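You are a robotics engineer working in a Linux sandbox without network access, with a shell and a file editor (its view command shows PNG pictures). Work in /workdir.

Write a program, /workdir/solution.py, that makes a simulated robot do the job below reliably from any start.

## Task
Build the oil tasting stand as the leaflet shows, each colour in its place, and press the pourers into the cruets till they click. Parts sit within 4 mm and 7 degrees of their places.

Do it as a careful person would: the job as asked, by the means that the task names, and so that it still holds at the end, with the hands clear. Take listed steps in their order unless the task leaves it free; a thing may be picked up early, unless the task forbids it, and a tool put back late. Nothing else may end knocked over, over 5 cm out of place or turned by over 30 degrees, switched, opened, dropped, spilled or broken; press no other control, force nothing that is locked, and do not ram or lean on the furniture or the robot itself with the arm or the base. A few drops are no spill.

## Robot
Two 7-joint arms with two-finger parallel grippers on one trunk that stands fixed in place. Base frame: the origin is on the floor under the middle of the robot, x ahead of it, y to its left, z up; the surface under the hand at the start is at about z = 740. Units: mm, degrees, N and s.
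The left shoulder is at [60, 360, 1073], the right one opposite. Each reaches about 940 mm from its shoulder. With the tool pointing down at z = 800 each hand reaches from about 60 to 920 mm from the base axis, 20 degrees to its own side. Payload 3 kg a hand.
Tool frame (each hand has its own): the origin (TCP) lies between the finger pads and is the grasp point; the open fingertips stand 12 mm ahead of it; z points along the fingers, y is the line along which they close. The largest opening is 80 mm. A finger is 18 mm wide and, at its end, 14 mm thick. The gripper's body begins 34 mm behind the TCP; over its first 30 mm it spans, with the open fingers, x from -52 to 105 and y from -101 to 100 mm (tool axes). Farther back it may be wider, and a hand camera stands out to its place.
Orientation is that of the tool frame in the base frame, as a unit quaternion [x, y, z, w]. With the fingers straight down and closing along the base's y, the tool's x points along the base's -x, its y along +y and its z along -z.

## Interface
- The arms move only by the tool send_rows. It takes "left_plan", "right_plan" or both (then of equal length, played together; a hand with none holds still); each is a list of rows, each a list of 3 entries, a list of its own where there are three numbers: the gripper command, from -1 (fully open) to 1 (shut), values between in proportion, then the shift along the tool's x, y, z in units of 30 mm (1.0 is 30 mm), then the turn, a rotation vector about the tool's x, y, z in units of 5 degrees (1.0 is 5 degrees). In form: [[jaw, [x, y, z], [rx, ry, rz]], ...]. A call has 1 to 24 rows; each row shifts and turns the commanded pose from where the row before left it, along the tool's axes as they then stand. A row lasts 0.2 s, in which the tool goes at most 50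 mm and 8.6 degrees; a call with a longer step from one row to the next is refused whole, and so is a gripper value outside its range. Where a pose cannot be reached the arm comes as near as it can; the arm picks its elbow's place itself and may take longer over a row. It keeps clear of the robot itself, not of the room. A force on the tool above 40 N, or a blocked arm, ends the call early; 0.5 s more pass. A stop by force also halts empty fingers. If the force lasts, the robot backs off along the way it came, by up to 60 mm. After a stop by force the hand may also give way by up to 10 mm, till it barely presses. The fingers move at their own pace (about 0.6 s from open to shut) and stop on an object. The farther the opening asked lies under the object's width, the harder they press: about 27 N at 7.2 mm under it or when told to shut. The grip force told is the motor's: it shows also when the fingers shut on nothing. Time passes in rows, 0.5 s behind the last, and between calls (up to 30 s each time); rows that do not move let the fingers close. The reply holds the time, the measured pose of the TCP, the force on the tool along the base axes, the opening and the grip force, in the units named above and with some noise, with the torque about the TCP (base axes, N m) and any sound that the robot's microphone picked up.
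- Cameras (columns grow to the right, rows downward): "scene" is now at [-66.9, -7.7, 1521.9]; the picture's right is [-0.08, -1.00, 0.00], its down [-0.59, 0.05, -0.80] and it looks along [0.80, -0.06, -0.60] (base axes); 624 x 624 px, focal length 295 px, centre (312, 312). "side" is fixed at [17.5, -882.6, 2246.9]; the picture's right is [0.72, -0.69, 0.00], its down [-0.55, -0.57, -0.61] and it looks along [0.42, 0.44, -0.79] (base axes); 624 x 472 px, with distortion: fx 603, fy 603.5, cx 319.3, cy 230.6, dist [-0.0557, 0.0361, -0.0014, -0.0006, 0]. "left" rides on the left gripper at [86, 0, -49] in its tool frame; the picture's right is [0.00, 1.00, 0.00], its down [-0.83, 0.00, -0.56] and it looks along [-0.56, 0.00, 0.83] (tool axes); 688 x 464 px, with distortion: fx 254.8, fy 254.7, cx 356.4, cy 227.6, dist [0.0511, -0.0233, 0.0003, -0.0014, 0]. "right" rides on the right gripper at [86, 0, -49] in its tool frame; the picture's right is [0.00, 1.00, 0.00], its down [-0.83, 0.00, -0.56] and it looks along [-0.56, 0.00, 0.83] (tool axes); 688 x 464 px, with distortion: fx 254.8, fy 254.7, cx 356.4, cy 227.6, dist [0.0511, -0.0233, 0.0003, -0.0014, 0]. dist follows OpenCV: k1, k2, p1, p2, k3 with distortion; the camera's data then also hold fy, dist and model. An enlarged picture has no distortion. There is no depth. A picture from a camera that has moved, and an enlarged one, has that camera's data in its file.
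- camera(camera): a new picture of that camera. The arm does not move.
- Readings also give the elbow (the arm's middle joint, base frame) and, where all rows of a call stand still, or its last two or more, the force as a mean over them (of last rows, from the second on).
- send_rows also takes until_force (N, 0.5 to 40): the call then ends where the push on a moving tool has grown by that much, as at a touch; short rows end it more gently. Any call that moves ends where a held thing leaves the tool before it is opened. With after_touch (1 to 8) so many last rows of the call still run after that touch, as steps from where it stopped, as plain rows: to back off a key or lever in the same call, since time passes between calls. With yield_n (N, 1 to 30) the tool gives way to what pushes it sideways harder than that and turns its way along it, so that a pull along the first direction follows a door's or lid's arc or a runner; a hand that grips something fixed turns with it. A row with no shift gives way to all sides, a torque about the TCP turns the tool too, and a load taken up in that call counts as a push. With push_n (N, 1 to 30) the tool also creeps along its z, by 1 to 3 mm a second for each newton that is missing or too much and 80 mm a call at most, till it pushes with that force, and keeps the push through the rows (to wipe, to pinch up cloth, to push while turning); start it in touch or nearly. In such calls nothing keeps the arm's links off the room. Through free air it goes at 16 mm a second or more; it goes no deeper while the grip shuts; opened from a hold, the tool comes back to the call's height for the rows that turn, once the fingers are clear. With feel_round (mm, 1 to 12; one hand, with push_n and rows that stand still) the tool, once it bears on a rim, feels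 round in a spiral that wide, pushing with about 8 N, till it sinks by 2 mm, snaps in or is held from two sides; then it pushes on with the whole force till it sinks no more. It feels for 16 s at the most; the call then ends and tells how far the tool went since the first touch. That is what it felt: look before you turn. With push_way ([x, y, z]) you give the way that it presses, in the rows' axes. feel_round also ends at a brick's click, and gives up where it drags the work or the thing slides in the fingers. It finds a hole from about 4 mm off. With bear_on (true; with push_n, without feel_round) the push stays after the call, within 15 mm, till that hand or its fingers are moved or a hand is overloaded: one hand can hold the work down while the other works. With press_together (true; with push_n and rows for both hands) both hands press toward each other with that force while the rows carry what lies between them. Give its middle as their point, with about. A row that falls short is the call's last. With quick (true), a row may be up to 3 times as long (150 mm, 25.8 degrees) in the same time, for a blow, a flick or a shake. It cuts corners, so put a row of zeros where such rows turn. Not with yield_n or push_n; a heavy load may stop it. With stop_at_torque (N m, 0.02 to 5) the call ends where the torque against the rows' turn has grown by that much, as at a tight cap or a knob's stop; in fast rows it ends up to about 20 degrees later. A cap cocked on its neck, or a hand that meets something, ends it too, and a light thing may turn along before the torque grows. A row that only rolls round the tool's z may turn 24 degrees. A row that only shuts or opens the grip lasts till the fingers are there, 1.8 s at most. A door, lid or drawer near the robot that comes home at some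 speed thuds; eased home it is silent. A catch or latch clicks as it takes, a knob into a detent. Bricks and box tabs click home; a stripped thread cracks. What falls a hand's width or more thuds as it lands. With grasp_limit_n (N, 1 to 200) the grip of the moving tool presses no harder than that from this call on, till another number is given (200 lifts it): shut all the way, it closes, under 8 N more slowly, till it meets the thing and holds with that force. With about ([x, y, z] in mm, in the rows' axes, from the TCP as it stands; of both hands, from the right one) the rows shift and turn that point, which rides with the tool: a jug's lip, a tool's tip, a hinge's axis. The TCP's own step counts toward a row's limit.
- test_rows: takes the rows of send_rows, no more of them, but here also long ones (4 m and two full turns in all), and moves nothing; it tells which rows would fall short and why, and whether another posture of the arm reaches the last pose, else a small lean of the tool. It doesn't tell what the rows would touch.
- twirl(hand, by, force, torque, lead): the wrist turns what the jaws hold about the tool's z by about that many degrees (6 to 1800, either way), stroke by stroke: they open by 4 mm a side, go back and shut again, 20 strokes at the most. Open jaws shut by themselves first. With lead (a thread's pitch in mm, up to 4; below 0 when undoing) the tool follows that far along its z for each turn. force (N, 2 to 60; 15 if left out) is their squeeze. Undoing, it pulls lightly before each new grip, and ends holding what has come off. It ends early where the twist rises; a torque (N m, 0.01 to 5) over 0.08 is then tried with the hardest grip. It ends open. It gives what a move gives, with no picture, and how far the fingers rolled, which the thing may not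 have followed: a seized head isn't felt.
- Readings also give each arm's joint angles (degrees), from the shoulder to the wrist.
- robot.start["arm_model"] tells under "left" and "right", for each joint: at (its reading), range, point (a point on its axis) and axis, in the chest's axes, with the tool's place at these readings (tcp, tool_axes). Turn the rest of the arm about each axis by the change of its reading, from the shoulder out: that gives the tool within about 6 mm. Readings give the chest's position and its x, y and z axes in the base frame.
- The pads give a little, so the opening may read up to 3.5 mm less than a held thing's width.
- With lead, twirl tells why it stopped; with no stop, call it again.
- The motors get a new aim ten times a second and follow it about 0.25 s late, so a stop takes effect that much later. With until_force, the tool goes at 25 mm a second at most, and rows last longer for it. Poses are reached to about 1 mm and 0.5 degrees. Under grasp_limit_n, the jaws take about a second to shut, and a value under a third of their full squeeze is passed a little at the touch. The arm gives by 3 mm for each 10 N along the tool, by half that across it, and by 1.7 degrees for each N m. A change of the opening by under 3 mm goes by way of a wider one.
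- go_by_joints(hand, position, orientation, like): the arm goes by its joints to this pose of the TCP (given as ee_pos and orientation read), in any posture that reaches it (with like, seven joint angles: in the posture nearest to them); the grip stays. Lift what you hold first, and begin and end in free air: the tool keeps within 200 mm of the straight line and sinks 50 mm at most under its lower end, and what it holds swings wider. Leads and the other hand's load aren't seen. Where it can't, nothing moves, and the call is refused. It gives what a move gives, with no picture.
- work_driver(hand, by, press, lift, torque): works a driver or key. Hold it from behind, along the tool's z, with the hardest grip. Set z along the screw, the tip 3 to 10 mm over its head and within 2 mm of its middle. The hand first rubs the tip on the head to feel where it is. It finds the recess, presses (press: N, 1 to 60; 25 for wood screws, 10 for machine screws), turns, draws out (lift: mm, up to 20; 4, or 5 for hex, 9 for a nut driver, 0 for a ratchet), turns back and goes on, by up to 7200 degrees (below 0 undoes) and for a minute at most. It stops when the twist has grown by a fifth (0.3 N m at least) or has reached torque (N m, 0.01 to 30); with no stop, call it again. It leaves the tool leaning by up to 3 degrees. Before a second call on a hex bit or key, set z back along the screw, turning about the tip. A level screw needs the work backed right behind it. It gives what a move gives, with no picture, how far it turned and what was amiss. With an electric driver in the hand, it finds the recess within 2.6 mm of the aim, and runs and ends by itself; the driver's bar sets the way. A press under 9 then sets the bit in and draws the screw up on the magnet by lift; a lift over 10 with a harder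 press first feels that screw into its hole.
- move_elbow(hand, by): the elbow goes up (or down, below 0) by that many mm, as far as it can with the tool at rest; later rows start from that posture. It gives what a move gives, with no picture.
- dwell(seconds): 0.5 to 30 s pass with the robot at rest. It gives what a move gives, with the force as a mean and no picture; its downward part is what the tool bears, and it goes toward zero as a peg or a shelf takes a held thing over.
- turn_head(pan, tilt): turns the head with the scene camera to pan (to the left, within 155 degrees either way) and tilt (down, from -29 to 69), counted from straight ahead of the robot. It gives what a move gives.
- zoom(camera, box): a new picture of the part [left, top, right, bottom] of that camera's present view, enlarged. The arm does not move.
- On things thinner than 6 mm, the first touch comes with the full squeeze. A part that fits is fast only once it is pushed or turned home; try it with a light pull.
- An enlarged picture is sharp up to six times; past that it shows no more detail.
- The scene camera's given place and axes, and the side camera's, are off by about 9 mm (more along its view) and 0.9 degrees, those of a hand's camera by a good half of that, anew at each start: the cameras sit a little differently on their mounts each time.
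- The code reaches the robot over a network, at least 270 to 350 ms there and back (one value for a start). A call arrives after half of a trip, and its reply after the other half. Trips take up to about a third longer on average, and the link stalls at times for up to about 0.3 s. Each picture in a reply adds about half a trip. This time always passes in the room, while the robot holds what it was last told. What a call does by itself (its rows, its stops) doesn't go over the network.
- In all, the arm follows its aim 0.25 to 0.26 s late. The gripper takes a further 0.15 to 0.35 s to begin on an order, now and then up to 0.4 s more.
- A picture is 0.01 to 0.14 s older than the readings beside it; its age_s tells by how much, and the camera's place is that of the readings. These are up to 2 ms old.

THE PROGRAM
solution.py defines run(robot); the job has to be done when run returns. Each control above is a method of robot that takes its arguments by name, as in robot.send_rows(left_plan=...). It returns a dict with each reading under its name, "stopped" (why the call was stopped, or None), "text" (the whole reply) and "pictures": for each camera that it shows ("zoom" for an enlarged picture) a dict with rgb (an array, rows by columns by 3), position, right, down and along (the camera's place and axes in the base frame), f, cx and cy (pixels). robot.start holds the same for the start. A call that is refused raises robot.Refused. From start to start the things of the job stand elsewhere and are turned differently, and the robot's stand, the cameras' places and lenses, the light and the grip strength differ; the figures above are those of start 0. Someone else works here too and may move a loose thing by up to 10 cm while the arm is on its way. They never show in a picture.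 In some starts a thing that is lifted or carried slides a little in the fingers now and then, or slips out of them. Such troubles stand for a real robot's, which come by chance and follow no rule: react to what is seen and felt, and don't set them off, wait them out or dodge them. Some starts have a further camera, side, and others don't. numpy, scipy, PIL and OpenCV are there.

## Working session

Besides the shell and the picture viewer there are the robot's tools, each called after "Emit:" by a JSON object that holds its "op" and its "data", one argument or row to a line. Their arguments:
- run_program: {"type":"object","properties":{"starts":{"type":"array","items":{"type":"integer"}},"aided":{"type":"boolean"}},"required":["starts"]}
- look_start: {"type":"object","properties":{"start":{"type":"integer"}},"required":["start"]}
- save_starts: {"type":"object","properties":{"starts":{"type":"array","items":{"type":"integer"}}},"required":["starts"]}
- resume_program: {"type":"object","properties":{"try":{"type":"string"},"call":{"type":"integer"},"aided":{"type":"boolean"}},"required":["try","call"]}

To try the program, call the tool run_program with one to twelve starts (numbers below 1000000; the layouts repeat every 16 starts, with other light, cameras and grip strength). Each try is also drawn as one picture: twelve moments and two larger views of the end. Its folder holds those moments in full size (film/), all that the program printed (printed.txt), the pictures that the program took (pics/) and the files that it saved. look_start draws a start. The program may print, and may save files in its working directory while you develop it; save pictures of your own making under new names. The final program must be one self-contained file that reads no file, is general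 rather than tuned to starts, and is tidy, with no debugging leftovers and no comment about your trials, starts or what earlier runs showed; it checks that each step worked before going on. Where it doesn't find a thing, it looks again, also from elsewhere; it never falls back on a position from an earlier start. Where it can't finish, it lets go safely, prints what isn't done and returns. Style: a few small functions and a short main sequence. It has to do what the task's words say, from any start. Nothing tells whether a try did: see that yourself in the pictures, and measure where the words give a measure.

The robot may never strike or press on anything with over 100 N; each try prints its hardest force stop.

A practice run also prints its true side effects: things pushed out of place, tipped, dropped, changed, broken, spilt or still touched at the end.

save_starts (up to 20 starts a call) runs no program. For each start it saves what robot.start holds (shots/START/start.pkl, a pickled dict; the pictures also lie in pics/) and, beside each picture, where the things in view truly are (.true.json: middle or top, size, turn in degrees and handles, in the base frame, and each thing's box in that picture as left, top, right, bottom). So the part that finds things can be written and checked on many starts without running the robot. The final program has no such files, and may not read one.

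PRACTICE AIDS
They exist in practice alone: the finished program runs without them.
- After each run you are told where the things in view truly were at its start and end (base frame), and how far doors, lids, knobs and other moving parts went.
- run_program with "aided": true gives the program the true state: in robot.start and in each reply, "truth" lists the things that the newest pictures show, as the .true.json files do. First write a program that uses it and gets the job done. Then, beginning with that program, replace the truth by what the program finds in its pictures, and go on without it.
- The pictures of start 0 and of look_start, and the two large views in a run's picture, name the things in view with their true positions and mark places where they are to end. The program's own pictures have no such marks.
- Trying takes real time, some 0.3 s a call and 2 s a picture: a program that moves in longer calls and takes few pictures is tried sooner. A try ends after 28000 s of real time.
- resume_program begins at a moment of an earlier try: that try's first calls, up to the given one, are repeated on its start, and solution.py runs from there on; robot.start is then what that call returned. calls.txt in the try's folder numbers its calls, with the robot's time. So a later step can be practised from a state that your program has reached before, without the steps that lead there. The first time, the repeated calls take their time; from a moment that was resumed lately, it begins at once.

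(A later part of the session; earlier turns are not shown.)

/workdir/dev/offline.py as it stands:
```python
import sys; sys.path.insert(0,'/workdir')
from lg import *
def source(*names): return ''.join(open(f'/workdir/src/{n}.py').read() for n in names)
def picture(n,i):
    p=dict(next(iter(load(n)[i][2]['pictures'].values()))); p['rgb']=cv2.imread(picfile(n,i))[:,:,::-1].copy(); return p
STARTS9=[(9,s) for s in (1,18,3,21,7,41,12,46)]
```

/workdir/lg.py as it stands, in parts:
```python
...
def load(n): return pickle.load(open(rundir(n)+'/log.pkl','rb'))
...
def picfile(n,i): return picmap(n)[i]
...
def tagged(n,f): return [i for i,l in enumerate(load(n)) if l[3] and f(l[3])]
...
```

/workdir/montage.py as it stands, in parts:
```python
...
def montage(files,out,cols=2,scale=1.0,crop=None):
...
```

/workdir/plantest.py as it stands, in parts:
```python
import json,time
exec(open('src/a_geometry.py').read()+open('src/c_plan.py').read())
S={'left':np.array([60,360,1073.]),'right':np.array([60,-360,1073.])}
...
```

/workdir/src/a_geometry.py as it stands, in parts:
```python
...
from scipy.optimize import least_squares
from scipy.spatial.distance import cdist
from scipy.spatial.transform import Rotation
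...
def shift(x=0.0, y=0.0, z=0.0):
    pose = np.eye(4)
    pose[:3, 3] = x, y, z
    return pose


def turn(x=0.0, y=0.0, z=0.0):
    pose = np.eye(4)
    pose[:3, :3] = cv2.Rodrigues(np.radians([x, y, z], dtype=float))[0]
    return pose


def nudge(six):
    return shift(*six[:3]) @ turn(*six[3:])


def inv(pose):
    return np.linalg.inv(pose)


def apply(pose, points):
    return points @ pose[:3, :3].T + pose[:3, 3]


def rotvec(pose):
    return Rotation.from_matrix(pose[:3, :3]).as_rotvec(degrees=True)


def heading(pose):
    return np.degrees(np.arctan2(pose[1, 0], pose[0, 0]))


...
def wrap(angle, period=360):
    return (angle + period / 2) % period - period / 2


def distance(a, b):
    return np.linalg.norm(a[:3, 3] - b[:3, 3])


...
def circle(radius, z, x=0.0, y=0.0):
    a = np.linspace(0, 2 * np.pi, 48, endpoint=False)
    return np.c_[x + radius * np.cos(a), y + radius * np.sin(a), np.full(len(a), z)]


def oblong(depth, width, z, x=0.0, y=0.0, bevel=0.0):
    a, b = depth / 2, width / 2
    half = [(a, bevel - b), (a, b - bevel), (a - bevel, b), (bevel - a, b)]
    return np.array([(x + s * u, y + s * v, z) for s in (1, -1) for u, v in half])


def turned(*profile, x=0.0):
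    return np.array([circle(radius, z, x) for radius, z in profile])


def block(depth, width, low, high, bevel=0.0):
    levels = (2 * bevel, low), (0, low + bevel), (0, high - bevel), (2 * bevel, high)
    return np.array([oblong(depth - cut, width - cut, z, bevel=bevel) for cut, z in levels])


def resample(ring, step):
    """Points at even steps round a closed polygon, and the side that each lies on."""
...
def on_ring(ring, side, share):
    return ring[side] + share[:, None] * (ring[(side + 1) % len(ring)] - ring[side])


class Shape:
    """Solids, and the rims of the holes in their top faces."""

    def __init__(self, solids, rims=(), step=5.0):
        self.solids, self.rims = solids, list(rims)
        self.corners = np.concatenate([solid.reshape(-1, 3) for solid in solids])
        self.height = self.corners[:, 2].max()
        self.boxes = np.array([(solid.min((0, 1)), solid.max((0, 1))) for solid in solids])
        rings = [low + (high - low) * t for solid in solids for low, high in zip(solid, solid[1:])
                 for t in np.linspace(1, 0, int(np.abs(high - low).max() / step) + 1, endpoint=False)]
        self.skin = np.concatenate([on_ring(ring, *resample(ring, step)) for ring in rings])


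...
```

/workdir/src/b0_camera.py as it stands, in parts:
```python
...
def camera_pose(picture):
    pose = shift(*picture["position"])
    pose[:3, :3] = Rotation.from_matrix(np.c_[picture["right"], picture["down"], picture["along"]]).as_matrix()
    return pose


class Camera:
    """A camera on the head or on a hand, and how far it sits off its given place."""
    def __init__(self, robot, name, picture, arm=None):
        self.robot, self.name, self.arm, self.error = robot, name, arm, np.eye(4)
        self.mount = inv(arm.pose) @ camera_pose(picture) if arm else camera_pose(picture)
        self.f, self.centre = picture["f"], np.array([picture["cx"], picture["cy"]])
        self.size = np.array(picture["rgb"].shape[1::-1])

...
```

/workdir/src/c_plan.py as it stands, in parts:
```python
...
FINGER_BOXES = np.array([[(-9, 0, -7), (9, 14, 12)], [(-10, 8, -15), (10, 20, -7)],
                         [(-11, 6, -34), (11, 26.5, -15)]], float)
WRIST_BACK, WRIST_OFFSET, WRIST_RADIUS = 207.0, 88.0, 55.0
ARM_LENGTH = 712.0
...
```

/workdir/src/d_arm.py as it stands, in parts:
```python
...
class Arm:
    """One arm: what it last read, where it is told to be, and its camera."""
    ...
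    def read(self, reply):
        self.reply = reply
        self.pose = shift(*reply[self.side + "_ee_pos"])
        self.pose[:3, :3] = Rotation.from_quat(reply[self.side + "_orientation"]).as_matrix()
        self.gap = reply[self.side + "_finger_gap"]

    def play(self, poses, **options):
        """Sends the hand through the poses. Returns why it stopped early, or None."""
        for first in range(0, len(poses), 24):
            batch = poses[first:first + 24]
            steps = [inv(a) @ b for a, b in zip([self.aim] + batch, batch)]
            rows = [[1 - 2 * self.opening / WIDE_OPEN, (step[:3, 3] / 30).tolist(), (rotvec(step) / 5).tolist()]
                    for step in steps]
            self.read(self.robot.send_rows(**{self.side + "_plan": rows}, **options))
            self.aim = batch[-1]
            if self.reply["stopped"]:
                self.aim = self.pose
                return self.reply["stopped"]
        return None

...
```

```bash
cd /workdir && python3 - <<'E'
s=open('src/a_geometry.py').read()
a=s.index('class Shape:'); 
s=s[:a]+'''def unit(vectors):
    return vectors / np.maximum(np.linalg.norm(vectors, axis=-1, keepdims=True), 1e-9)


def edges_of(solid, step):
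    """Points along a solid's edges, each with the edge's direction and the normals of its two faces."""
    along, rising = np.roll(solid, -1, 1) - solid, solid[1:] - solid[:-1]
    cap = np.broadcast_to((0.0, 0.0, 1.0), solid[:1].shape)
    faces = np.concatenate([-cap, unit(np.cross(along[1:] + along[:-1], rising)), cap])
    rows = []
    for level, ring in enumerate(solid):
        side, share = resample(ring, step)
        rows.append(np.stack([on_ring(ring, side, share), along[level, side], *faces[level:level + 2, side]], 1))
    for level, up in enumerate(rising):
        count = round(np.linalg.norm(up, axis=1).mean() / step)
        rows += [np.stack([solid[level] + up * (k + 0.5) / count, up, faces[level + 1],
                           np.roll(faces[level + 1], 1, 0)], 1) for k in range(count)]
    return np.concatenate(rows)


class Shape:
    """Solids, and the rims of the holes in their top faces."""

    def __init__(self, solids, rims=(), step=2.0):
        self.corners = np.concatenate([solid.reshape(-1, 3) for solid in solids])
        self.height = self.corners[:, 2].max()
        self.boxes = np.array([(solid.min((0, 1)), solid.max((0, 1))) for solid in solids])
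        self.hulls = [np.unique(ConvexHull(solid.reshape(-1, 3)).equations.round(3), axis=0) for solid in solids]
        self.edges = np.concatenate([edges_of(solid, step) for solid in solids]
                                    + [edges_of(rim[None], step) * [[1], [1], [0], [0]] for rim in rims])
        rings = [low + (high - low) * t for solid in solids for low, high in zip(solid, solid[1:])
                 for t in np.linspace(1, 0, int(np.abs(high - low).max() / 6) + 1, endpoint=False)]
        self.skin = np.concatenate([on_ring(ring, *resample(ring, 6)) for ring in rings])
        cloud = np.random.default_rng(0).uniform(self.corners.min(0), self.corners.max(0), (2000, 3))
        inside = np.any([(cloud @ hull[:, :3].T + hull[:, 3] < -2).all(1) for hull in self.hulls], axis=0)
        self.core = cloud[inside][:40]

    def hides(self, eye, points, grown):
        """Which points this shape, grown by a margin, hides from the eye."""
        hidden = np.zeros(len(points), bool)
        for hull in self.hulls:
            start, end = hull[:, :3] @ eye + hull[:, 3] - grown, points @ hull[:, :3].T + hull[:, 3] - grown
            crossing = start / (start - end + 1e-12)
            enters, leaves = np.where(end < start, crossing, 0).max(1), np.where(end < start, 1, crossing).min(1)
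            hidden |= np.maximum(enters, 0) < np.minimum(leaves, 1)
        return hidden

    def outline(self, eye):
        """The points on the edges that show to the eye, and the edges' directions."""
        points, along, one, other = self.edges.transpose(1, 0, 2)
        facing = [((eye - points) * normal).sum(1) >= 0 for normal in (one, other)]
        shown = np.flatnonzero((facing[0] != facing[1]) | (facing[0] & ((one * other).sum(1) < 0.75)))
        shown = shown[~self.hides(eye, points[shown], -0.3)]
        return points[shown], unit(along[shown])


LANES = (102, 34, -34, -102)
BOARD_TOP, SEAT_DEPTH = 24.0, 14.0
BOARD = Shape([block(188, 360, 0, BOARD_TOP)],
              [oblong(7.2, 45.2, BOARD_TOP, -80, y) for y in LANES]
              + [circle(24.9, BOARD_TOP, -34, y) for y in LANES]
              + [oblong(25, 25, BOARD_TOP, 36, y) for y in (156, -156)] + [oblong(14.8, 25, BOARD_TOP, 79)], 4.0)
TILE = Shape([block(6, 44, 0, 40)])
DISH = Shape([turned((23, 0), (24, 1), (24, 29), (23, 30))], [circle(20.5, 30)])
POST = Shape([block(24, 24, 0, 67, 0.8), turned((4, 67), (4, 81.5), (2.8, 84), (1, 85))])
RAIL = Shape([block(58, 344, 0, 10)],
             [circle(23, 10, 0, y) for y in LANES] + [circle(4.8, 10, 0, y) for y in (156, -156)], 4.0)
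CRUET = Shape([turned((21, 0), (22, 1), (22, 76), (20, 84), (12, 96)), turned((12, 96), (12, 115))],
              [circle(7, 115)])
POURER = Shape([turned((6, -13), (6, 0)), turned((11, 0), (11, 12)), turned((4, 12), (2.3, 44))], step=1.5)
SIGN = Shape([block(14, 24, 0, 177, 0.8), block(8, 130, 177, 221)], step=3.0)
'''
s=s.replace("from scipy.spatial.distance import cdist","from scipy.spatial import ConvexHull\nfrom scipy.spatial.distance import cdist")
s=s.replace('''def block(depth, width, low, high, bevel=0.0):
    levels = (2 * bevel, low), (0, low + bevel), (0, high - bevel), (2 * bevel, high)
    return np.array([oblong(depth - cut, width - cut, z, bevel=bevel) for cut, z in levels])
''','''def block(depth, width, low, high, bevel=0.01, x=0.0, y=0.0):
    return np.array([oblong(depth, width, z, x, y, bevel) for z in (low, high)])
''').replace("bevel=0.0):\n    a, b","bevel=0.01):\n    a, b")
open('src/a_geometry.py','w').write(s)
E
cat > src/b1_view.py <<'E'


# ---------------------------------------------------------------- seeing

HUES = {"yellow": (38, 64, 0.25), "green": (85, 175, 0.13), "red": (-25, 11, 0.3), "blue": (205, 245, 0.2),
        "oak": (24, 37, 0.33), "walnut": (9, 26, 0.18)}      # least hue, most hue, least saturation


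def sample(image, pixels):
    flat = pixels.reshape(-1, 2).astype(np.float32)
    padded = np.resize(flat, (len(flat) // 1024 + 1, 1024, 2))
    values = cv2.remap(image, padded, None, cv2.INTER_LINEAR)
    return values.reshape(-1, *image.shape[2:])[:len(flat)].reshape(*pixels.shape[:-1], *image.shape[2:])


class View:
    """A picture, and the geometry that goes with it."""

    def __init__(self, picture, camera):
        self.camera, self.given = camera, camera_pose(picture)
        self.f, self.centre = picture["f"], np.array([picture["cx"], picture["cy"]]) - 0.5
        self.size = np.array(picture["rgb"].shape[1::-1])
        rgb = cv2.GaussianBlur(picture["rgb"].astype(np.float32), (0, 0), 1.0)
        if camera.white is None:
            grey = rgb[rgb.min(2) > 0.65 * rgb.max(2)]
            camera.white = np.median(grey[grey.sum(1) > np.median(grey.sum(1))], axis=0)
        self.rgb = rgb / camera.white
        light = 8 * (cv2.blur(self.rgb.mean(2), (7, 7))[..., None] + 0.2)
        dx, dy = cv2.Sobel(self.rgb, -1, 1, 0) / light, cv2.Sobel(self.rgb, -1, 0, 1) / light
        self.slopes = np.dstack([(dx * dx).mean(2), (dy * dy).mean(2), (dx * dy).mean(2)])
        self.own = camera.arm.outlines() if camera.arm else []

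    @property
    def eye(self):
        return self.given @ self.camera.error

    def project(self, points, eye=None):
        seen = apply(inv(self.eye if eye is None else eye), points)
        return seen[..., :2] / np.maximum(seen[..., 2:], 1) * self.f + self.centre

    def scale(self, point):
        """Pixels to the mm at a point."""
        return self.f / max(apply(inv(self.eye), point)[2], 40)

    def shows(self, points, others):
        """Which points lie in the picture, and not behind the fingers or the others (shape, pose)."""
        pixels = self.project(points)
        shown = ((pixels > 3) & (pixels < self.size - 4)).all(1)
        for shape, pose in [*self.own, *others]:
            covered = self.project(apply(pose, shape.corners))
            near = shown & ((pixels > covered.min(0) - 8) & (pixels < covered.max(0) + 8)).all(1)
            if near.any():
                shown[near] = ~shape.hides(apply(inv(pose), self.eye[:3, 3]), apply(inv(pose), points[near]), 1.0)
        return shown

    def outline(self, shape, pose, others):
        """The shape's points that should show as edges, their pixels, and the directions across them."""
        points, along = shape.outline(apply(inv(pose), self.eye[:3, 3]))
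        shown = self.shows(apply(pose, points), others)
        points, along = points[shown], along[shown]
        pixels = self.project(apply(pose, points))
        return points, pixels, unit(self.project(apply(pose, points + along * 0.1)) - pixels)[:, ::-1] * (1, -1)

    def match(self, shape, pose, others, reach):
        """The outline's points, the directions across it, the edges met that way, and how plain they are."""
        points, pixels, across = self.outline(shape, pose, others)
        span = max(reach * self.scale(pose[:3, 3]), 1.5)
        steps = np.arange(-np.ceil(span) - 1, np.ceil(span) + 1.1, 0.5)
        xx, yy, xy = sample(self.slopes, pixels[:, None] + across[:, None] * steps[:, None]).transpose(2, 0, 1)
        a, b = across.T[:, :, None]
        strength = np.sqrt(np.maximum((a * a - b * b) * (xx - yy) + 4 * a * b * xy, 0))
        before, at, after = strength[:, :-2], strength[:, 1:-1], strength[:, 2:]
        worth = (at >= before) * (at > after) * at / (at + FAINT_EDGE) * np.exp(-0.5 * (steps[1:-1] / span) ** 2)
        best = np.arange(len(points)), worth.argmax(1)
        between_steps = (before - after)[best] / np.minimum((before - 2 * at + after)[best], -1e-9) / 4
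        offset = steps[1:-1][best[1]] + np.clip(between_steps, -0.5, 0.5)
        plain = (worth[best] > 0) * at[best] ** 2 / (at[best] ** 2 + FAINT_EDGE ** 2)
        return points, across, pixels + across * offset[:, None], plain

    def misfit(self, match, pose, eye=None):
        """How far each matched point lies from its edge, in shares of what is to be expected."""
        points, across, edges, _ = match
        expected = max(0.25 * self.scale(pose[:3, 3]), 0.4)
        return ((self.project(apply(pose, points), eye) - edges) * across).sum(1) / expected

    def support(self, shape, pose, others=()):
        """The share of the outline that the picture bears out."""
        match = self.match(shape, pose, others, 1.0)
        return (match[3] * np.exp(-(self.misfit(match, pose) / 3) ** 2)).sum() / (len(match[3]) + 10)

    def mask(self, colour):
        hue, saturation, value = cv2.split(cv2.cvtColor(self.rgb, cv2.COLOR_RGB2HSV))
        if colour == "steel":
            usual = cv2.medianBlur((value * 128).clip(0, 255).astype(np.uint8), 61) / 128
            return ((saturation < 0.25) & (np.abs(value - usual) > 0.18 * usual)).astype(np.float32)
        low, high, least = HUES[colour]
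        return (((hue - low) % 360 < high - low) & (saturation > least)).astype(np.float32)

    def likeness(self, shape, poses, others, blur):
        """For poses close to the first one: how well the outline lies on edges that run its way."""
        points, _, across = self.outline(shape, poses[0], others)
        every = slice(None, None, len(points) // 150 + 1)
        xx, yy, xy = cv2.split(self.slopes)
        grain = np.dstack([xx - yy, 2 * xy]) / (xx + yy + FAINT_EDGE ** 2)[..., None]
        grain = cv2.GaussianBlur(grain, (0, 0), max(blur * self.scale(poses[0, :3, 3]), 0.5))
        a, b = across[every].T
        met = sample(grain, self.project(placed(poses, points[every])))
        return (met * np.c_[a * a - b * b, 2 * a * b]).sum((1, 2)) / (len(a) + 10)


FAINT_EDGE = 0.015


def placed(poses, points):
    return points @ poses[:, :3, :3].transpose(0, 2, 1) + poses[:, None, :3, 3]


def soften(misfit, weight):
    return np.sign(misfit) * np.sqrt(weight * np.log1p(misfit ** 2))


def settle(view, shape, pose, play, others=(), pivot=None):
    """Fits a pose to the edges. The play tells how far it may be off along and about the pivot's axes."""
    pivot, play = pose if pivot is None else pivot, np.array(play, float)
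    rest = inv(pivot) @ pose

    def moved(shares):
        return pivot @ nudge(shares * play) @ rest

    tries = np.r_[np.zeros((1, 6)), np.random.default_rng(0).uniform(-1, 1, (1500, 6))]
    scores = view.likeness(shape, np.array([moved(t) for t in tries]), others, 0.7)
    shares = tries[(scores * (1 - 0.15 * (tries[:, play > 0] ** 2).mean(1))).argmax()]
    for reach in (2.0, 1.2, 0.8, 0.8):
        match = view.match(shape, moved(shares), others, reach)
        shares = least_squares(lambda s: np.r_[soften(view.misfit(match, moved(s)), match[3]), 2 * s],
                               shares, max_nfev=12).x
    return moved(shares)


def calibrate(views, board, fixed=False):
    """Finds how the views' cameras sit on their mounts, and (unless it is fixed) the board's true pose."""
    cameras = list({view.camera: None for view in views})
    matches = []
    for view in views:
        seen = settle(view, BOARD, board, (12, 12, 0, 0, 0, 1.5))
        seen = settle(view, BOARD, seen, (3, 3, 6, 0.7, 0.7, 0.7))
        matches.append(view.match(BOARD, seen, (), 0.8))

    def unpack(values):
        errors = dict(zip(cameras, map(nudge, values[4:].reshape(-1, 6))))
        return board if fixed else board @ shift(*values[:3]) @ turn(z=values[3]), errors

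    def misfits(values):
        pose, errors = unpack(values)
        return np.concatenate([v.misfit(m, pose, v.given @ errors[v.camera]) * m[3] for v, m in zip(views, matches)]
                              + [values / np.r_[[30] * 4, [5, 5, 5, 0.5, 0.5, 0.5] * len(cameras)]])

    rough = least_squares(misfits, np.zeros(4 + 6 * len(cameras)), loss="soft_l1").x
    board, errors = unpack(least_squares(misfits, rough, loss="cauchy").x)
    for camera in cameras:
        camera.error = errors[camera]
    return board
E
python3 - <<'E'
s=open('/workdir/src/b0_camera.py').read()
s=s.replace("self.robot, self.name, self.arm, self.error = robot, name, arm, np.eye(4)","self.robot, self.name, self.arm = robot, name, arm\n        self.error, self.white = np.eye(4), None")
open('/workdir/src/b0_camera.py','w').write(s)
s=open('/workdir/src/d_arm.py').read()
s=s.replace('''    def play(self''','''    def outlines(self):
        """The fingers (shape, pose), as far as they hide things from the hand's camera."""
        return [(FINGER, self.pose @ turn(z=half) @ shift(y=self.gap / 2)) for half in (0, 180)]

    def play(self''')
open('/workdir/src/d_arm.py','w').write(s)
s=open('/workdir/src/c_plan.py').read()
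s=s.replace("WRIST_BACK, WRIST_OFFSET","FINGER = Shape([block(*(high - low)[:2], low[2], high[2], y=(low + high)[1] / 2) for low, high in FINGER_BOXES])\nWRIST_BACK, WRIST_OFFSET",1)
open('/workdir/src/c_plan.py','w').write(s)
E
cat >> dev/offline.py <<'E'
import os,time
exec(source(*sorted(f[:-3] for f in os.listdir('/workdir/src') if f.endswith('.py'))))
class Rig:
    """Rebuilds cameras and views from a log."""
    def __init__(s,n):
        s.n=n; s.L=load(n)
        class R: start=dict(s.L[0][2],pictures={k:dict(v,rgb=np.zeros((464,688,3) if k!='scene' else (624,624,3))) for k,v in s.L[0][2]['pictures'].items()})
        s.arms={k:Arm(R,k) for k in('left','right')}; s.cams={k:a.camera for k,a in s.arms.items()}
        s.cams['scene']=Camera(R,'scene',R.start['pictures']['scene'])
    def view(s,i):
        cam=s.L[i][1]['camera']
        if cam!='scene':
            j=i
            while cam+'_ee_pos' not in s.L[j][2]: j-=1
            s.arms[cam].read(s.L[j][2])
        return View(picture(s.n,i),s.cams[cam])
def draw(view,items,out=None,others=()):
    im=(view.rgb*170).clip(0,255).astype(np.uint8)[:,:,::-1].copy()
    for shape,pose,*c in items:
        for p in view.outline(shape,pose,others)[1]: cv2.circle(im,tuple((p*16).round().astype(int).tolist()),12,c[0] if c else (255,0,255),-1,cv2.LINE_AA,4)
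    if out: cv2.imwrite(out,im)
    return im
def sheet(ims,cols=4,scale=.7):
    for k,im in enumerate(ims): cv2.imwrite(f'v/s{k}.png',im)
    montage([f'v/s{k}.png' for k in range(len(ims))],'v/a.png',cols,scale)
def six(p): return np.r_[p[:3,3],rotvec(p)].round(2)
np.set_printoptions(precision=2)
E
cat > dev/t_cal.py <<'E'
from offline import *
ims=[]
for n in STARTS9:
    r=Rig(n); V=[r.view(i) for i in tagged(n,lambda t:t['tag']=='board')]
    t=time.time(); b=calibrate(V,shift(722,-47,742))
    print(n,six(b),six(r.cams['left'].error),six(r.cams['right'].error),[round(v.support(BOARD,b),2).item() for v in V],round(time.time()-t,1))
    if n==(9,41): ims=[draw(v,[(BOARD,b)]) for v in V]
sheet(ims,3,.9)
E
python3 dev/t_cal.py
```

```text
(9, 1) [718.49 -50.32 738.72   0.     0.     0.1 ] [-3.53 -1.89  5.2   0.15 -0.02  0.25] [-5.33 -4.85 -2.52  0.31  0.03 -0.14] [0.87, 0.93, 0.84, 0.86, 0.92, 0.84] 1.0
(9, 18) [719.3  -50.86 738.39   0.     0.    -0.27] [-5.23 -0.24  1.16 -0.16 -0.57  0.11] [-3.61 -0.64  9.23 -0.36 -0.11  0.43] [0.85, 0.89, 0.8, 0.84, 0.89, 0.8] 1.0
(9, 3) [718.36 -50.22 739.05   0.     0.    -0.04] [-0.98 -0.44  2.53 -0.35  0.75 -0.  ] [-1.92  8.84  5.78 -0.52 -0.24  0.01] [0.87, 0.9, 0.83, 0.86, 0.91, 0.81] 0.9
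(9, 21) [718.79 -50.06 738.7    0.     0.     0.14] [-2.17  5.14  7.02  0.25 -0.05 -0.07] [ 1.3   3.76  5.02 -0.01  0.1   0.05] [0.91, 0.93, 0.86, 0.88, 0.91, 0.83] 0.9
(9, 7) [719.31 -50.37 738.54   0.     0.     0.02] [ 0.77 -5.34  8.91  0.36 -0.71  0.49] [-0.34  2.72 -1.19  0.02 -0.32  0.04] [0.87, 0.91, 0.82, 0.84, 0.88, 0.81] 1.0
(9, 41) [718.58 -50.27 738.56   0.     0.     0.1 ] [-2.69 -1.57  4.68  0.16  0.77 -0.53] [-1.73 -2.65  1.77 -0.09  0.07 -0.29] [0.88, 0.92, 0.82, 0.88, 0.92, 0.84] 0.9
(9, 12) [719.49 -50.59 738.02   0.     0.     0.05] [ 4.47 -5.25 -0.54  0.17  0.17  0.26] [-1.3   3.67 -0.84  0.15  0.11 -0.53] [0.88, 0.92, 0.82, 0.87, 0.91, 0.83] 1.0
(9, 46) [719.74 -50.59 738.11   0.     0.    -0.08] [ 2.85  0.99  2.49  0.45 -0.45 -0.  ] [ 5.04 -1.57  4.95  0.2  -0.61 -0.15] [0.9, 0.93, 0.84, 0.9, 0.92, 0.85] 0.9
```

```bash
cd /workdir && cat > dev/t_cal2.py <<'E'
from offline import *
R={}
for n in STARTS9:
    r=Rig(n); V=[r.view(i) for i in tagged(n,lambda t:t['tag']=='board')]
    b=calibrate(V,shift(722,-47,742))
    for k,v in enumerate(V):
        m=v.match(BOARD,b,(),0.8); P=m[0]
        e=((m[2]-v.project(apply(b,P)))*m[1]).sum(1)
        for name,sel,out in (('near',(P[:,0]<-93.9)&(P[:,2]>23),(-1,0,0)),('far',(P[:,0]>93.9)&(P[:,2]>23),(1,0,0)),('left',(P[:,1]>179.9)&(P[:,2]>23),(0,1,0)),('right',(P[:,1]<-179.9)&(P[:,2]>23),(0,-1,0)),
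            ('foot',P[:,2]<.1,(0,0,1)),('slotnear',abs(P[:,0]+83.6)<.05,(1,0,0)),('slotfar',abs(P[:,0]+76.4)<.05,(1,0,0)),('dishnear',(P[:,0]<-54)&(P[:,0]>-60)&(abs(P[:,1])<140),(1,0,0)),('dishfar',(P[:,0]>-14)&(P[:,0]<0)&(abs(P[:,1])<140),(1,0,0)),
            ('postnear',abs(P[:,0]-23.5)<.02,(1,0,0)),('postfar',abs(P[:,0]-48.5)<.02,(1,0,0)),('signnear',abs(P[:,0]-71.6)<.02,(1,0,0)),('signfar',abs(P[:,0]-86.4)<.02,(1,0,0))):
            sel=sel&(m[3]>.6)
            d=((v.project(apply(b,P+np.array(out)*.1))-v.project(apply(b,P)))*m[1]).sum(1)*10
            if sel.sum()>2: R.setdefault(name,{}).setdefault(k%3,[]).append(np.median((e/d)[sel]))
        s=settle(v,BOARD,b,(2,2,4,1,1,1)); R.setdefault('free',{}).setdefault(k,[]).append(six(inv(b)@s))
for k,v in R.items(): print(k,{a:np.mean(x,0).round(2).tolist() for a,x in v.items()})
print(np.std(R['free'][0],0),np.std(R['free'][1],0))
E
python3 dev/t_cal2.py
```

```text
near {0: -0.07, 1: -0.11, 2: 1.62}
far {0: -0.04, 1: 0.0, 2: -0.01}
left {0: 0.07, 1: 0.1, 2: 0.06}
right {0: 0.11, 1: -0.11, 2: -0.03}
slotnear {0: 0.25, 1: -0.01, 2: 0.14}
slotfar {0: -1.02, 1: -0.38, 2: -0.03}
dishnear {0: 0.25, 1: 0.01, 2: 0.16}
dishfar {0: -0.27, 1: -0.28, 2: -0.36}
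postnear {0: 0.15, 1: 0.31, 2: 0.59}
postfar {0: -0.6, 1: -0.18, 2: -0.14}
signnear {0: 0.48, 1: 0.62, 2: 1.4}
signfar {0: -0.14, 1: 0.03, 2: -0.1}
free {0: [-0.0, -0.02, -0.01, 0.0, -0.06, -0.01], 1: [0.01, -0.02, -0.04, -0.01, -0.09, 0.01], 2: [0.04, 0.06, -0.04, 0.0, 0.02, 0.01], 3: [-0.03, -0.07, -0.07, -0.02, -0.17, 0.03], 4: [-0.03, 0.06, -0.05, 0.06, -0.04, 0.0], 5: [0.01, -0.03, 0.04, -0.0, 0.02, -0.04]}
foot {2: 2.08}
[0.06 0.17 0.08 0.05 0.09 0.01] [0.06 0.11 0.11 0.03 0.05 0.02]/workdir/dev/t_cal2.py:14: RuntimeWarning: divide by zero encountered in divide
  if sel.sum()>2: R.setdefault(name,{}).setdefault(k%3,[]).append(np.median((e/d)[sel]))
```

```bash
cd /workdir && sed -i 's/BOARD = Shape(\[block(188, 360, 0, BOARD_TOP)\]/BOARD = Shape([block(188, 360, 2, BOARD_TOP)]/' src/a_geometry.py && cat >> dev/offline.py <<'E'
SH=dict(tile=TILE,dish=DISH,post=POST,rail=RAIL,cruet=CRUET,sign=SIGN,pourer=POURER)
def tshape(t): return SH[t['name'].split()[-1]]
def tpose(t): return shift(*t['centre'][:2],t['foot_top_z'][0])@turn(z=t['yaw']+90)
E
cat > dev/t_parts.py <<'E'
from offline import *
r=Rig(7); V=[r.view(i) for i in tagged(7,lambda t:t['tag']=='board')]
b=calibrate(V,shift(722,-47,742)); print(six(b),six(r.cams['left'].error),six(r.cams['right'].error))
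dz=b[2,3]-740; rng=np.random.default_rng(1); ims=[]; seen=set()
for i in tagged(7,lambda t:t['tag']=='pre'):
    tag=r.L[i][3]; v=r.view(i); T=r.L[i][2]['truth']
    if tag['kind']=='pourer': true=shift(*tag['pose'][:2,3],758); me=None
    else: me=min((t for t in T if t['name']==tag['name']),key=lambda t:distance(tpose(t),tag['pose'])); true=tpose(me)
    if me and me['tilt']>1: continue
    sh=SH[tag['kind']]; others=[(tshape(t),shift(z=dz)@tpose(t)) for t in T if t is not me]
    if sh is POURER: others.append((Shape([block(60,40,-18,-1)]),shift(z=dz)@true))
    if sh is TILE: others.append((Shape([block(60,60,0,12)]),shift(z=dz)@true))
    yaw=0 if sh in(DISH,CRUET,POURER) else 1.5 if sh is RAIL else 6
    p=settle(v,sh,shift(*rng.uniform(-3,3,2),dz)@true,(5,5,0,0,0,yaw),others)
    q=settle(v,sh,p,(2,2,4,0,0,yaw/3),others)
    print(i,tag['name'],tag['side'],(p-true)[:2,3],round(wrap(heading(p)-heading(true)),1),round(v.support(sh,p,others),2),'zfree',(q-true)[:3,3])
    if sum(k==tag['kind'] for k,_ in seen)<2: seen.add((tag['kind'],i)); ims.append(draw(v,[(sh,p)],others=others))
sheet(ims,4,.7)
E
rm v/a.png; python3 dev/t_parts.py
```

```text
[719.8  -49.19 737.98   0.     0.     0.32] [-5.79 -1.51  3.73 -0.32 -0.02 -0.54] [-8.46  4.66  2.97 -0.43  0.31 -0.84]
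38 lemon tile right [0.33 0.26] -2.3 0.66 zfree [-0.26  0.41 -4.42]
61 basil tile right [1.07 0.17] 0.5 0.65 zfree [-0.48  0.52 -4.82]
82 chilli tile right [ 1.14 -0.18] 0.4 0.66 zfree [-0.42  0.19 -4.4 ]
102 garlic tile right [0.3  0.28] -2.3 0.68 zfree [-0.29  0.43 -4.41]
123 dipping dish left [0.38 0.54] 0.0 0.63 zfree [ 0.71  0.33 -0.63]
151 dipping dish right [0.72 0.2 ] 0.0 0.58 zfree [ 0.19 -1.35 -6.66]
155 dipping dish right [0.17 0.4 ] 0.0 0.72 zfree [-0.04  0.39 -2.4 ]
175 dipping dish right [0.29 1.3 ] 0.0 0.68 zfree [ 0.64  1.27 -1.41]
196 dipping dish right [1.02 0.68] 0.0 0.7 zfree [ 1.    0.69 -2.07]
217 oak post left [0.74 0.91] -0.9 0.65 zfree [ 0.03  1.29 -4.54]
240 oak post right [1.48 1.07] 0.5 0.69 zfree [ 1.02  1.06 -4.81]
276 cruet rail right [1.22 0.33] -0.2 0.6 zfree [ 1.17  0.37 -2.15]
370 garlic oil cruet left [0.26 1.36] 0.0 0.56 zfree [-0.13  1.22 -2.96]
395 chilli oil cruet left [0.57 0.38] 0.0 0.55 zfree [-0.08  0.28 -3.34]
412 basil oil cruet left [0.69 1.23] 0.0 0.57 zfree [ 0.31  1.23 -2.76]
430 lemon oil cruet left [0.57 0.65] 0.0 0.56 zfree [ 0.08  0.61 -3.02]
446 pourer left [-2.21  0.52] 0.0 0.62 zfree [-1.22  1.46  0.42]
469 pourer left [-1.1   0.36] 0.0 0.66 zfree [-0.55  0.12 -1.07]
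496 pourer left [-0.47  0.59] 0.0 0.72 zfree [ 0.29  1.1  -0.43]
525 pourer left [0.6  0.59] 0.0 0.67 zfree [ 1.4   0.67 -0.65]
```

View /workdir/v/a.png

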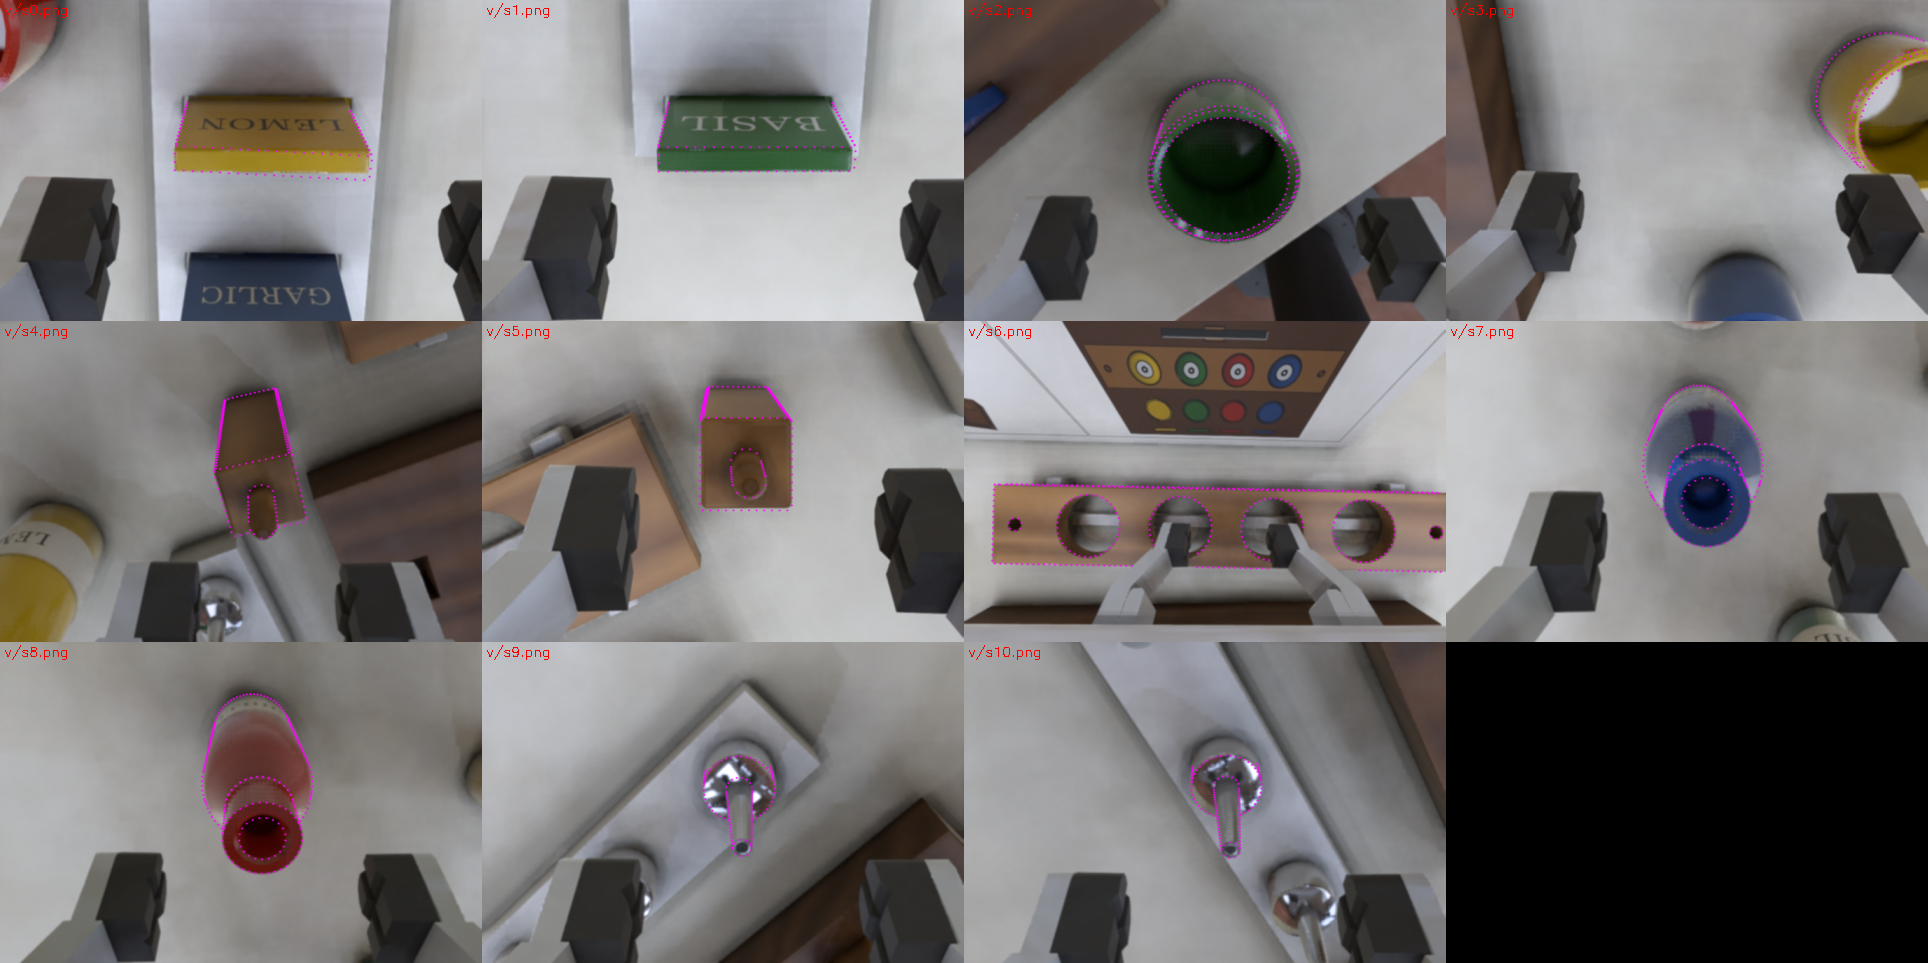

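```bash
cd /workdir && cat > dev/t_dims.py <<'E'
from offline import *
from scipy.optimize import minimize
r=Rig(7); V=[r.view(i) for i in tagged(7,lambda t:t['tag']=='board')]
b=calibrate(V,shift(722,-47,742)); dz=b[2,3]-740
M=dict(
 tile=([6,44,40],lambda t,w,h:Shape([block(t,w,0,h)])),
 dish=([23,24,29,23,30,20.5],lambda a,b,c,d,e,f:Shape([turned((a,0),(b,1.5),(b,min(c,e-.1)),(d,e))],[circle(f,e)])),
 post=([24,67,4,85],lambda w,h,r,t:Shape([block(w,w,0,h,.5),turned((r,h),(r,t-3.5),(r*.7,t-1),(1,t))])),
 cruet=([22,76,20,84,12,96,115,7],lambda a,b,c,d,e,f,g,h:Shape([turned((a-1,0),(a,1),(a,b),(c,d),(e,f)),turned((e,f),(e,g))],[circle(h,g)])),
 pourer=([11,12,4,2.3,44],lambda a,b,c,d,e:Shape([turned((a,0),(a,b)),turned((c,b),(d,e))],step=1.5)),
 rail=([58,344,23,4.8],lambda a,b,c,d:Shape([block(a,b,0,10)],[circle(c,10,0,y) for y in LANES]+[circle(d,10,0,y) for y in (156,-156)],4.)))
def fit(v,sh,p,others,free):
    for reach in(1.2,.8):
        m=v.match(sh,p,others,reach); s=least_squares(lambda s:np.r_[soften(v.misfit(m,p@nudge(s*free)),m[3]),s*.3],np.zeros(6),max_nfev=5).x; p=p@nudge(s*free)
    m=v.match(sh,p,others,1.); e=v.misfit(m,p)
    return p,(m[3]*np.exp(-(e/1.5)**2)).mean()
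for kind in sys.argv[1:]:
    x0,make=M[kind]; D=[]
    for i in tagged(7,lambda t:t['tag'] in('pre','gripped') and t['kind']==kind)[:8]:
        tag=r.L[i][3]; v=r.view(i); T=r.L[i][2]['truth']
        if kind=='pourer': true=shift(*tag['pose'][:2,3],758)
        else:
            me=min((t for t in T if t['name']==tag['name']),key=lambda t:distance(tpose(t),tag['pose'])); true=tpose(me)
            if me['tilt']>1: continue
        p=shift(z=dz)@true; others=[(Shape([block(60,60,0,12)]),p)] if kind=='tile' else []
        yaw=kind in('tile','post','rail')
        p=settle(v,make(*x0),p,(3,3,0,0,0,yaw),others); D.append((v,p,others,np.array([1,1,0,0,0,yaw])))
    f=lambda x:-np.mean([fit(v,sh,p,o,fr)[1] for sh in [make(*x)] for v,p,o,fr in D])
    x0=np.array(x0,float); res=minimize(f,x0,method='Nelder-Mead',options=dict(maxfev=160,initial_simplex=np.r_[[x0],x0-np.diag(np.where(x0>60,2,.7))]))
    print(kind,len(D),x0,round(f(x0),3),res.x,round(res.fun,3),flush=True)
E
(python3 dev/t_dims.py tile dish pourer & python3 dev/t_dims.py post cruet rail; wait)
```

```text
post 4 [24. 67.  4. 85.] -0.592 [24.11 63.27  4.01 84.39] -0.632
tile 8 [ 6. 44. 40.] -0.726 [ 5.96 43.04 39.98] -0.842
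dish 8 [23.  24.  29.  23.  30.  20.5] -0.494 [22.67 24.24 29.47 22.91 29.08 20.74] -0.714
cruet 8 [ 22.  76.  20.  84.  12.  96. 115.   7.] -0.367 [ 21.59  74.54  19.55  84.46  11.99  96.13 115.26   6.8 ] -0.438
rail 2 [ 58.  344.   23.    4.8] -0.41 [ 57.11 345.9   23.45   4.77] -0.602
pourer 8 [11.  12.   4.   2.3 44. ] -0.514 [11.23 12.36  4.25  2.13 43.88] -0.557
```

```bash
cd /workdir && python3 - <<'E'
s=open('src/a_geometry.py').read()
s=s.replace("block(6, 44, 0, 40)","block(6, 43.1, 0, 40)").replace("turned((23, 0), (24, 1), (24, 29), (23, 30))], [circle(20.5, 30)]","turned((22.7, 0), (24.2, 1.5), (24.2, 28.3), (22.9, 29.4))], [circle(20.7, 29.4)]")
s=s.replace("block(24, 24, 0, 67, 0.8), turned((4, 67), (4, 81.5), (2.8, 84), (1, 85))","block(24, 24, 0, 64, 0.5), turned((4, 64), (4, 81), (2.8, 83.5), (1, 84.5))")
s=s.replace("block(58, 344, 0, 10)","block(57.2, 344, 0, 10)").replace("circle(23, 10, 0, y)","circle(23.3, 10, 0, y)")
s=s.replace("(21, 0), (22, 1), (22, 76), (20, 84), (12, 96)","(20.7, 0), (21.7, 1), (21.7, 75), (19.6, 84.5), (12, 96)").replace("circle(7, 115)","circle(6.8, 115)")
s=s.replace("turned((11, 0), (11, 12)), turned((4, 12), (2.3, 44))","turned((11.1, 0), (11.1, 12.3)), turned((4.2, 12.3), (2.1, 44))")
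open('src/a_geometry.py','w').write(s)
E
cat > dev/t_leaf.py <<'E'
from offline import *
i=tagged(7,lambda t:t['tag']=='leaflet')[0]
a=cv2.imread(picfile(7,i)); b=cv2.imread(picfile((9,12),tagged((9,12),lambda t:t['tag']=='survey')[2]))
cv2.imwrite('v/a.png',cv2.resize(np.hstack([a,b]),None,fx=1.5,fy=1.5,interpolation=cv2.INTER_CUBIC))
E
python3 dev/t_leaf.py
```

```text
(no output)
```

View /workdir/v/a.png

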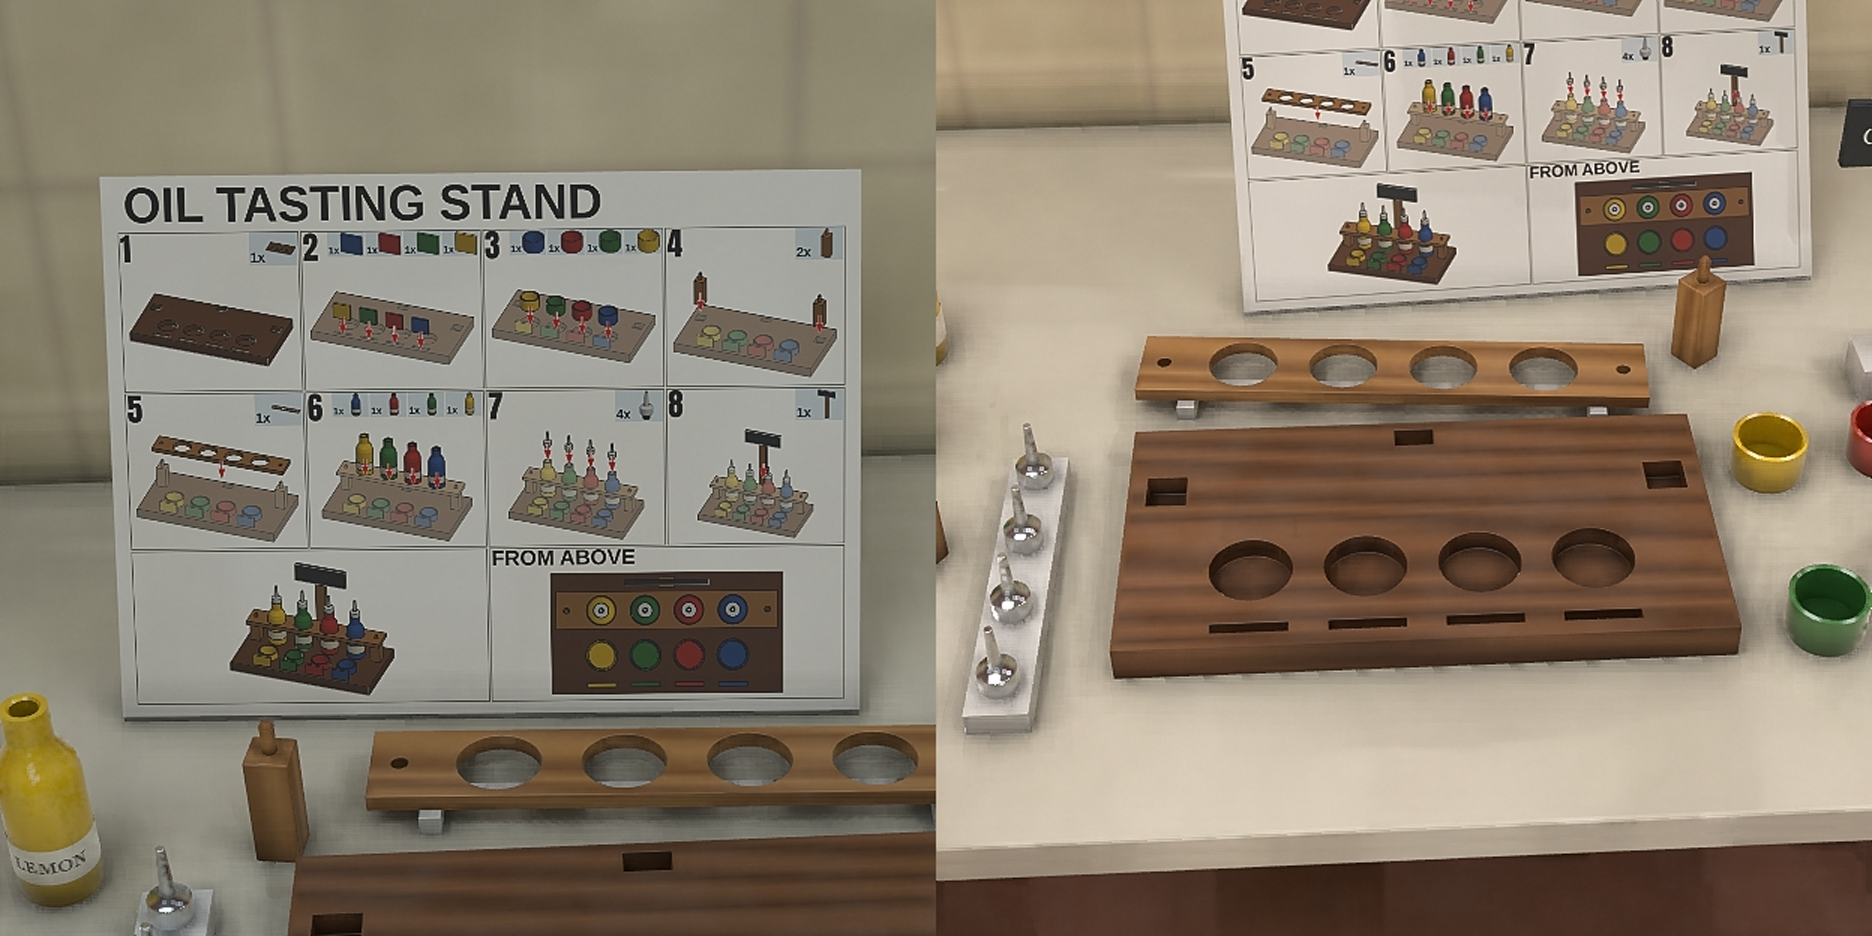

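```bash
cd /workdir && cat > dev/t_leaf2.py <<'E'
from offline import *
r=Rig(7); V=[r.view(i) for i in tagged(7,lambda t:t['tag']=='board')]
b=calibrate(V,shift(722,-47,742))
S=[r.view(i) for i in tagged(7,lambda t:t['tag']=='survey')[:4]]
s=settle(S[2],BOARD,b,(25,25,0,0,0,2)); print(six(s))
r.cams['scene'].error=inv(S[2].given)@b@inv(s)@S[2].given
print(six(r.cams['scene'].error)); calibrate([S[2]],b,True); print(six(r.cams['scene'].error),S[2].support(BOARD,b))
v=r.view(tagged(7,lambda t:t['tag']=='leaflet')[0])
px=np.array([(100,177),(861,169),(859,711),(124,716),(601,655),(733,654)])/1.5-.5
def pts(x):
    P=shift(x[0],x[1],b[2,3]+2)@turn(z=x[2])@turn(y=x[3]); W,H=x[4:6]
    return apply(P,np.array([(0,W/2,H),(0,-W/2,H),(0,-W/2,0),(0,W/2,0),(0,x[6],x[8]),(0,x[7],x[8])]))
o=least_squares(lambda x:(v.project(pts(x))-px).ravel(),[950,30,0,20,420,297,-60,-140,30]); print(o.x,o.fun,pts(o.x))
E
python3 dev/t_leaf2.py
```

```text
[727.22 -47.38 737.98   0.     0.     0.32]
[ 2.19  4.51 -5.75  0.    0.    0.  ]
[14.08  6.98  1.16  0.09 -0.64  0.12] 0.886141007734104
[ 959.34   34.3    -2.46   29.49  421.23  301.56  -63.39 -138.73   33.11] [ 0.07 -0.34  0.19  0.34 -0.2  -0.39 -0.07  0.39  0.    0.04 -0.   -0.04] [[1116.67  238.36 1002.47]
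 [1098.62 -182.48 1002.47]
 [ 950.31 -176.12  739.98]
 [ 968.36  244.72  739.98]
 [ 972.9   -29.73  768.79]
 [ 969.68 -105.01  768.79]]
```

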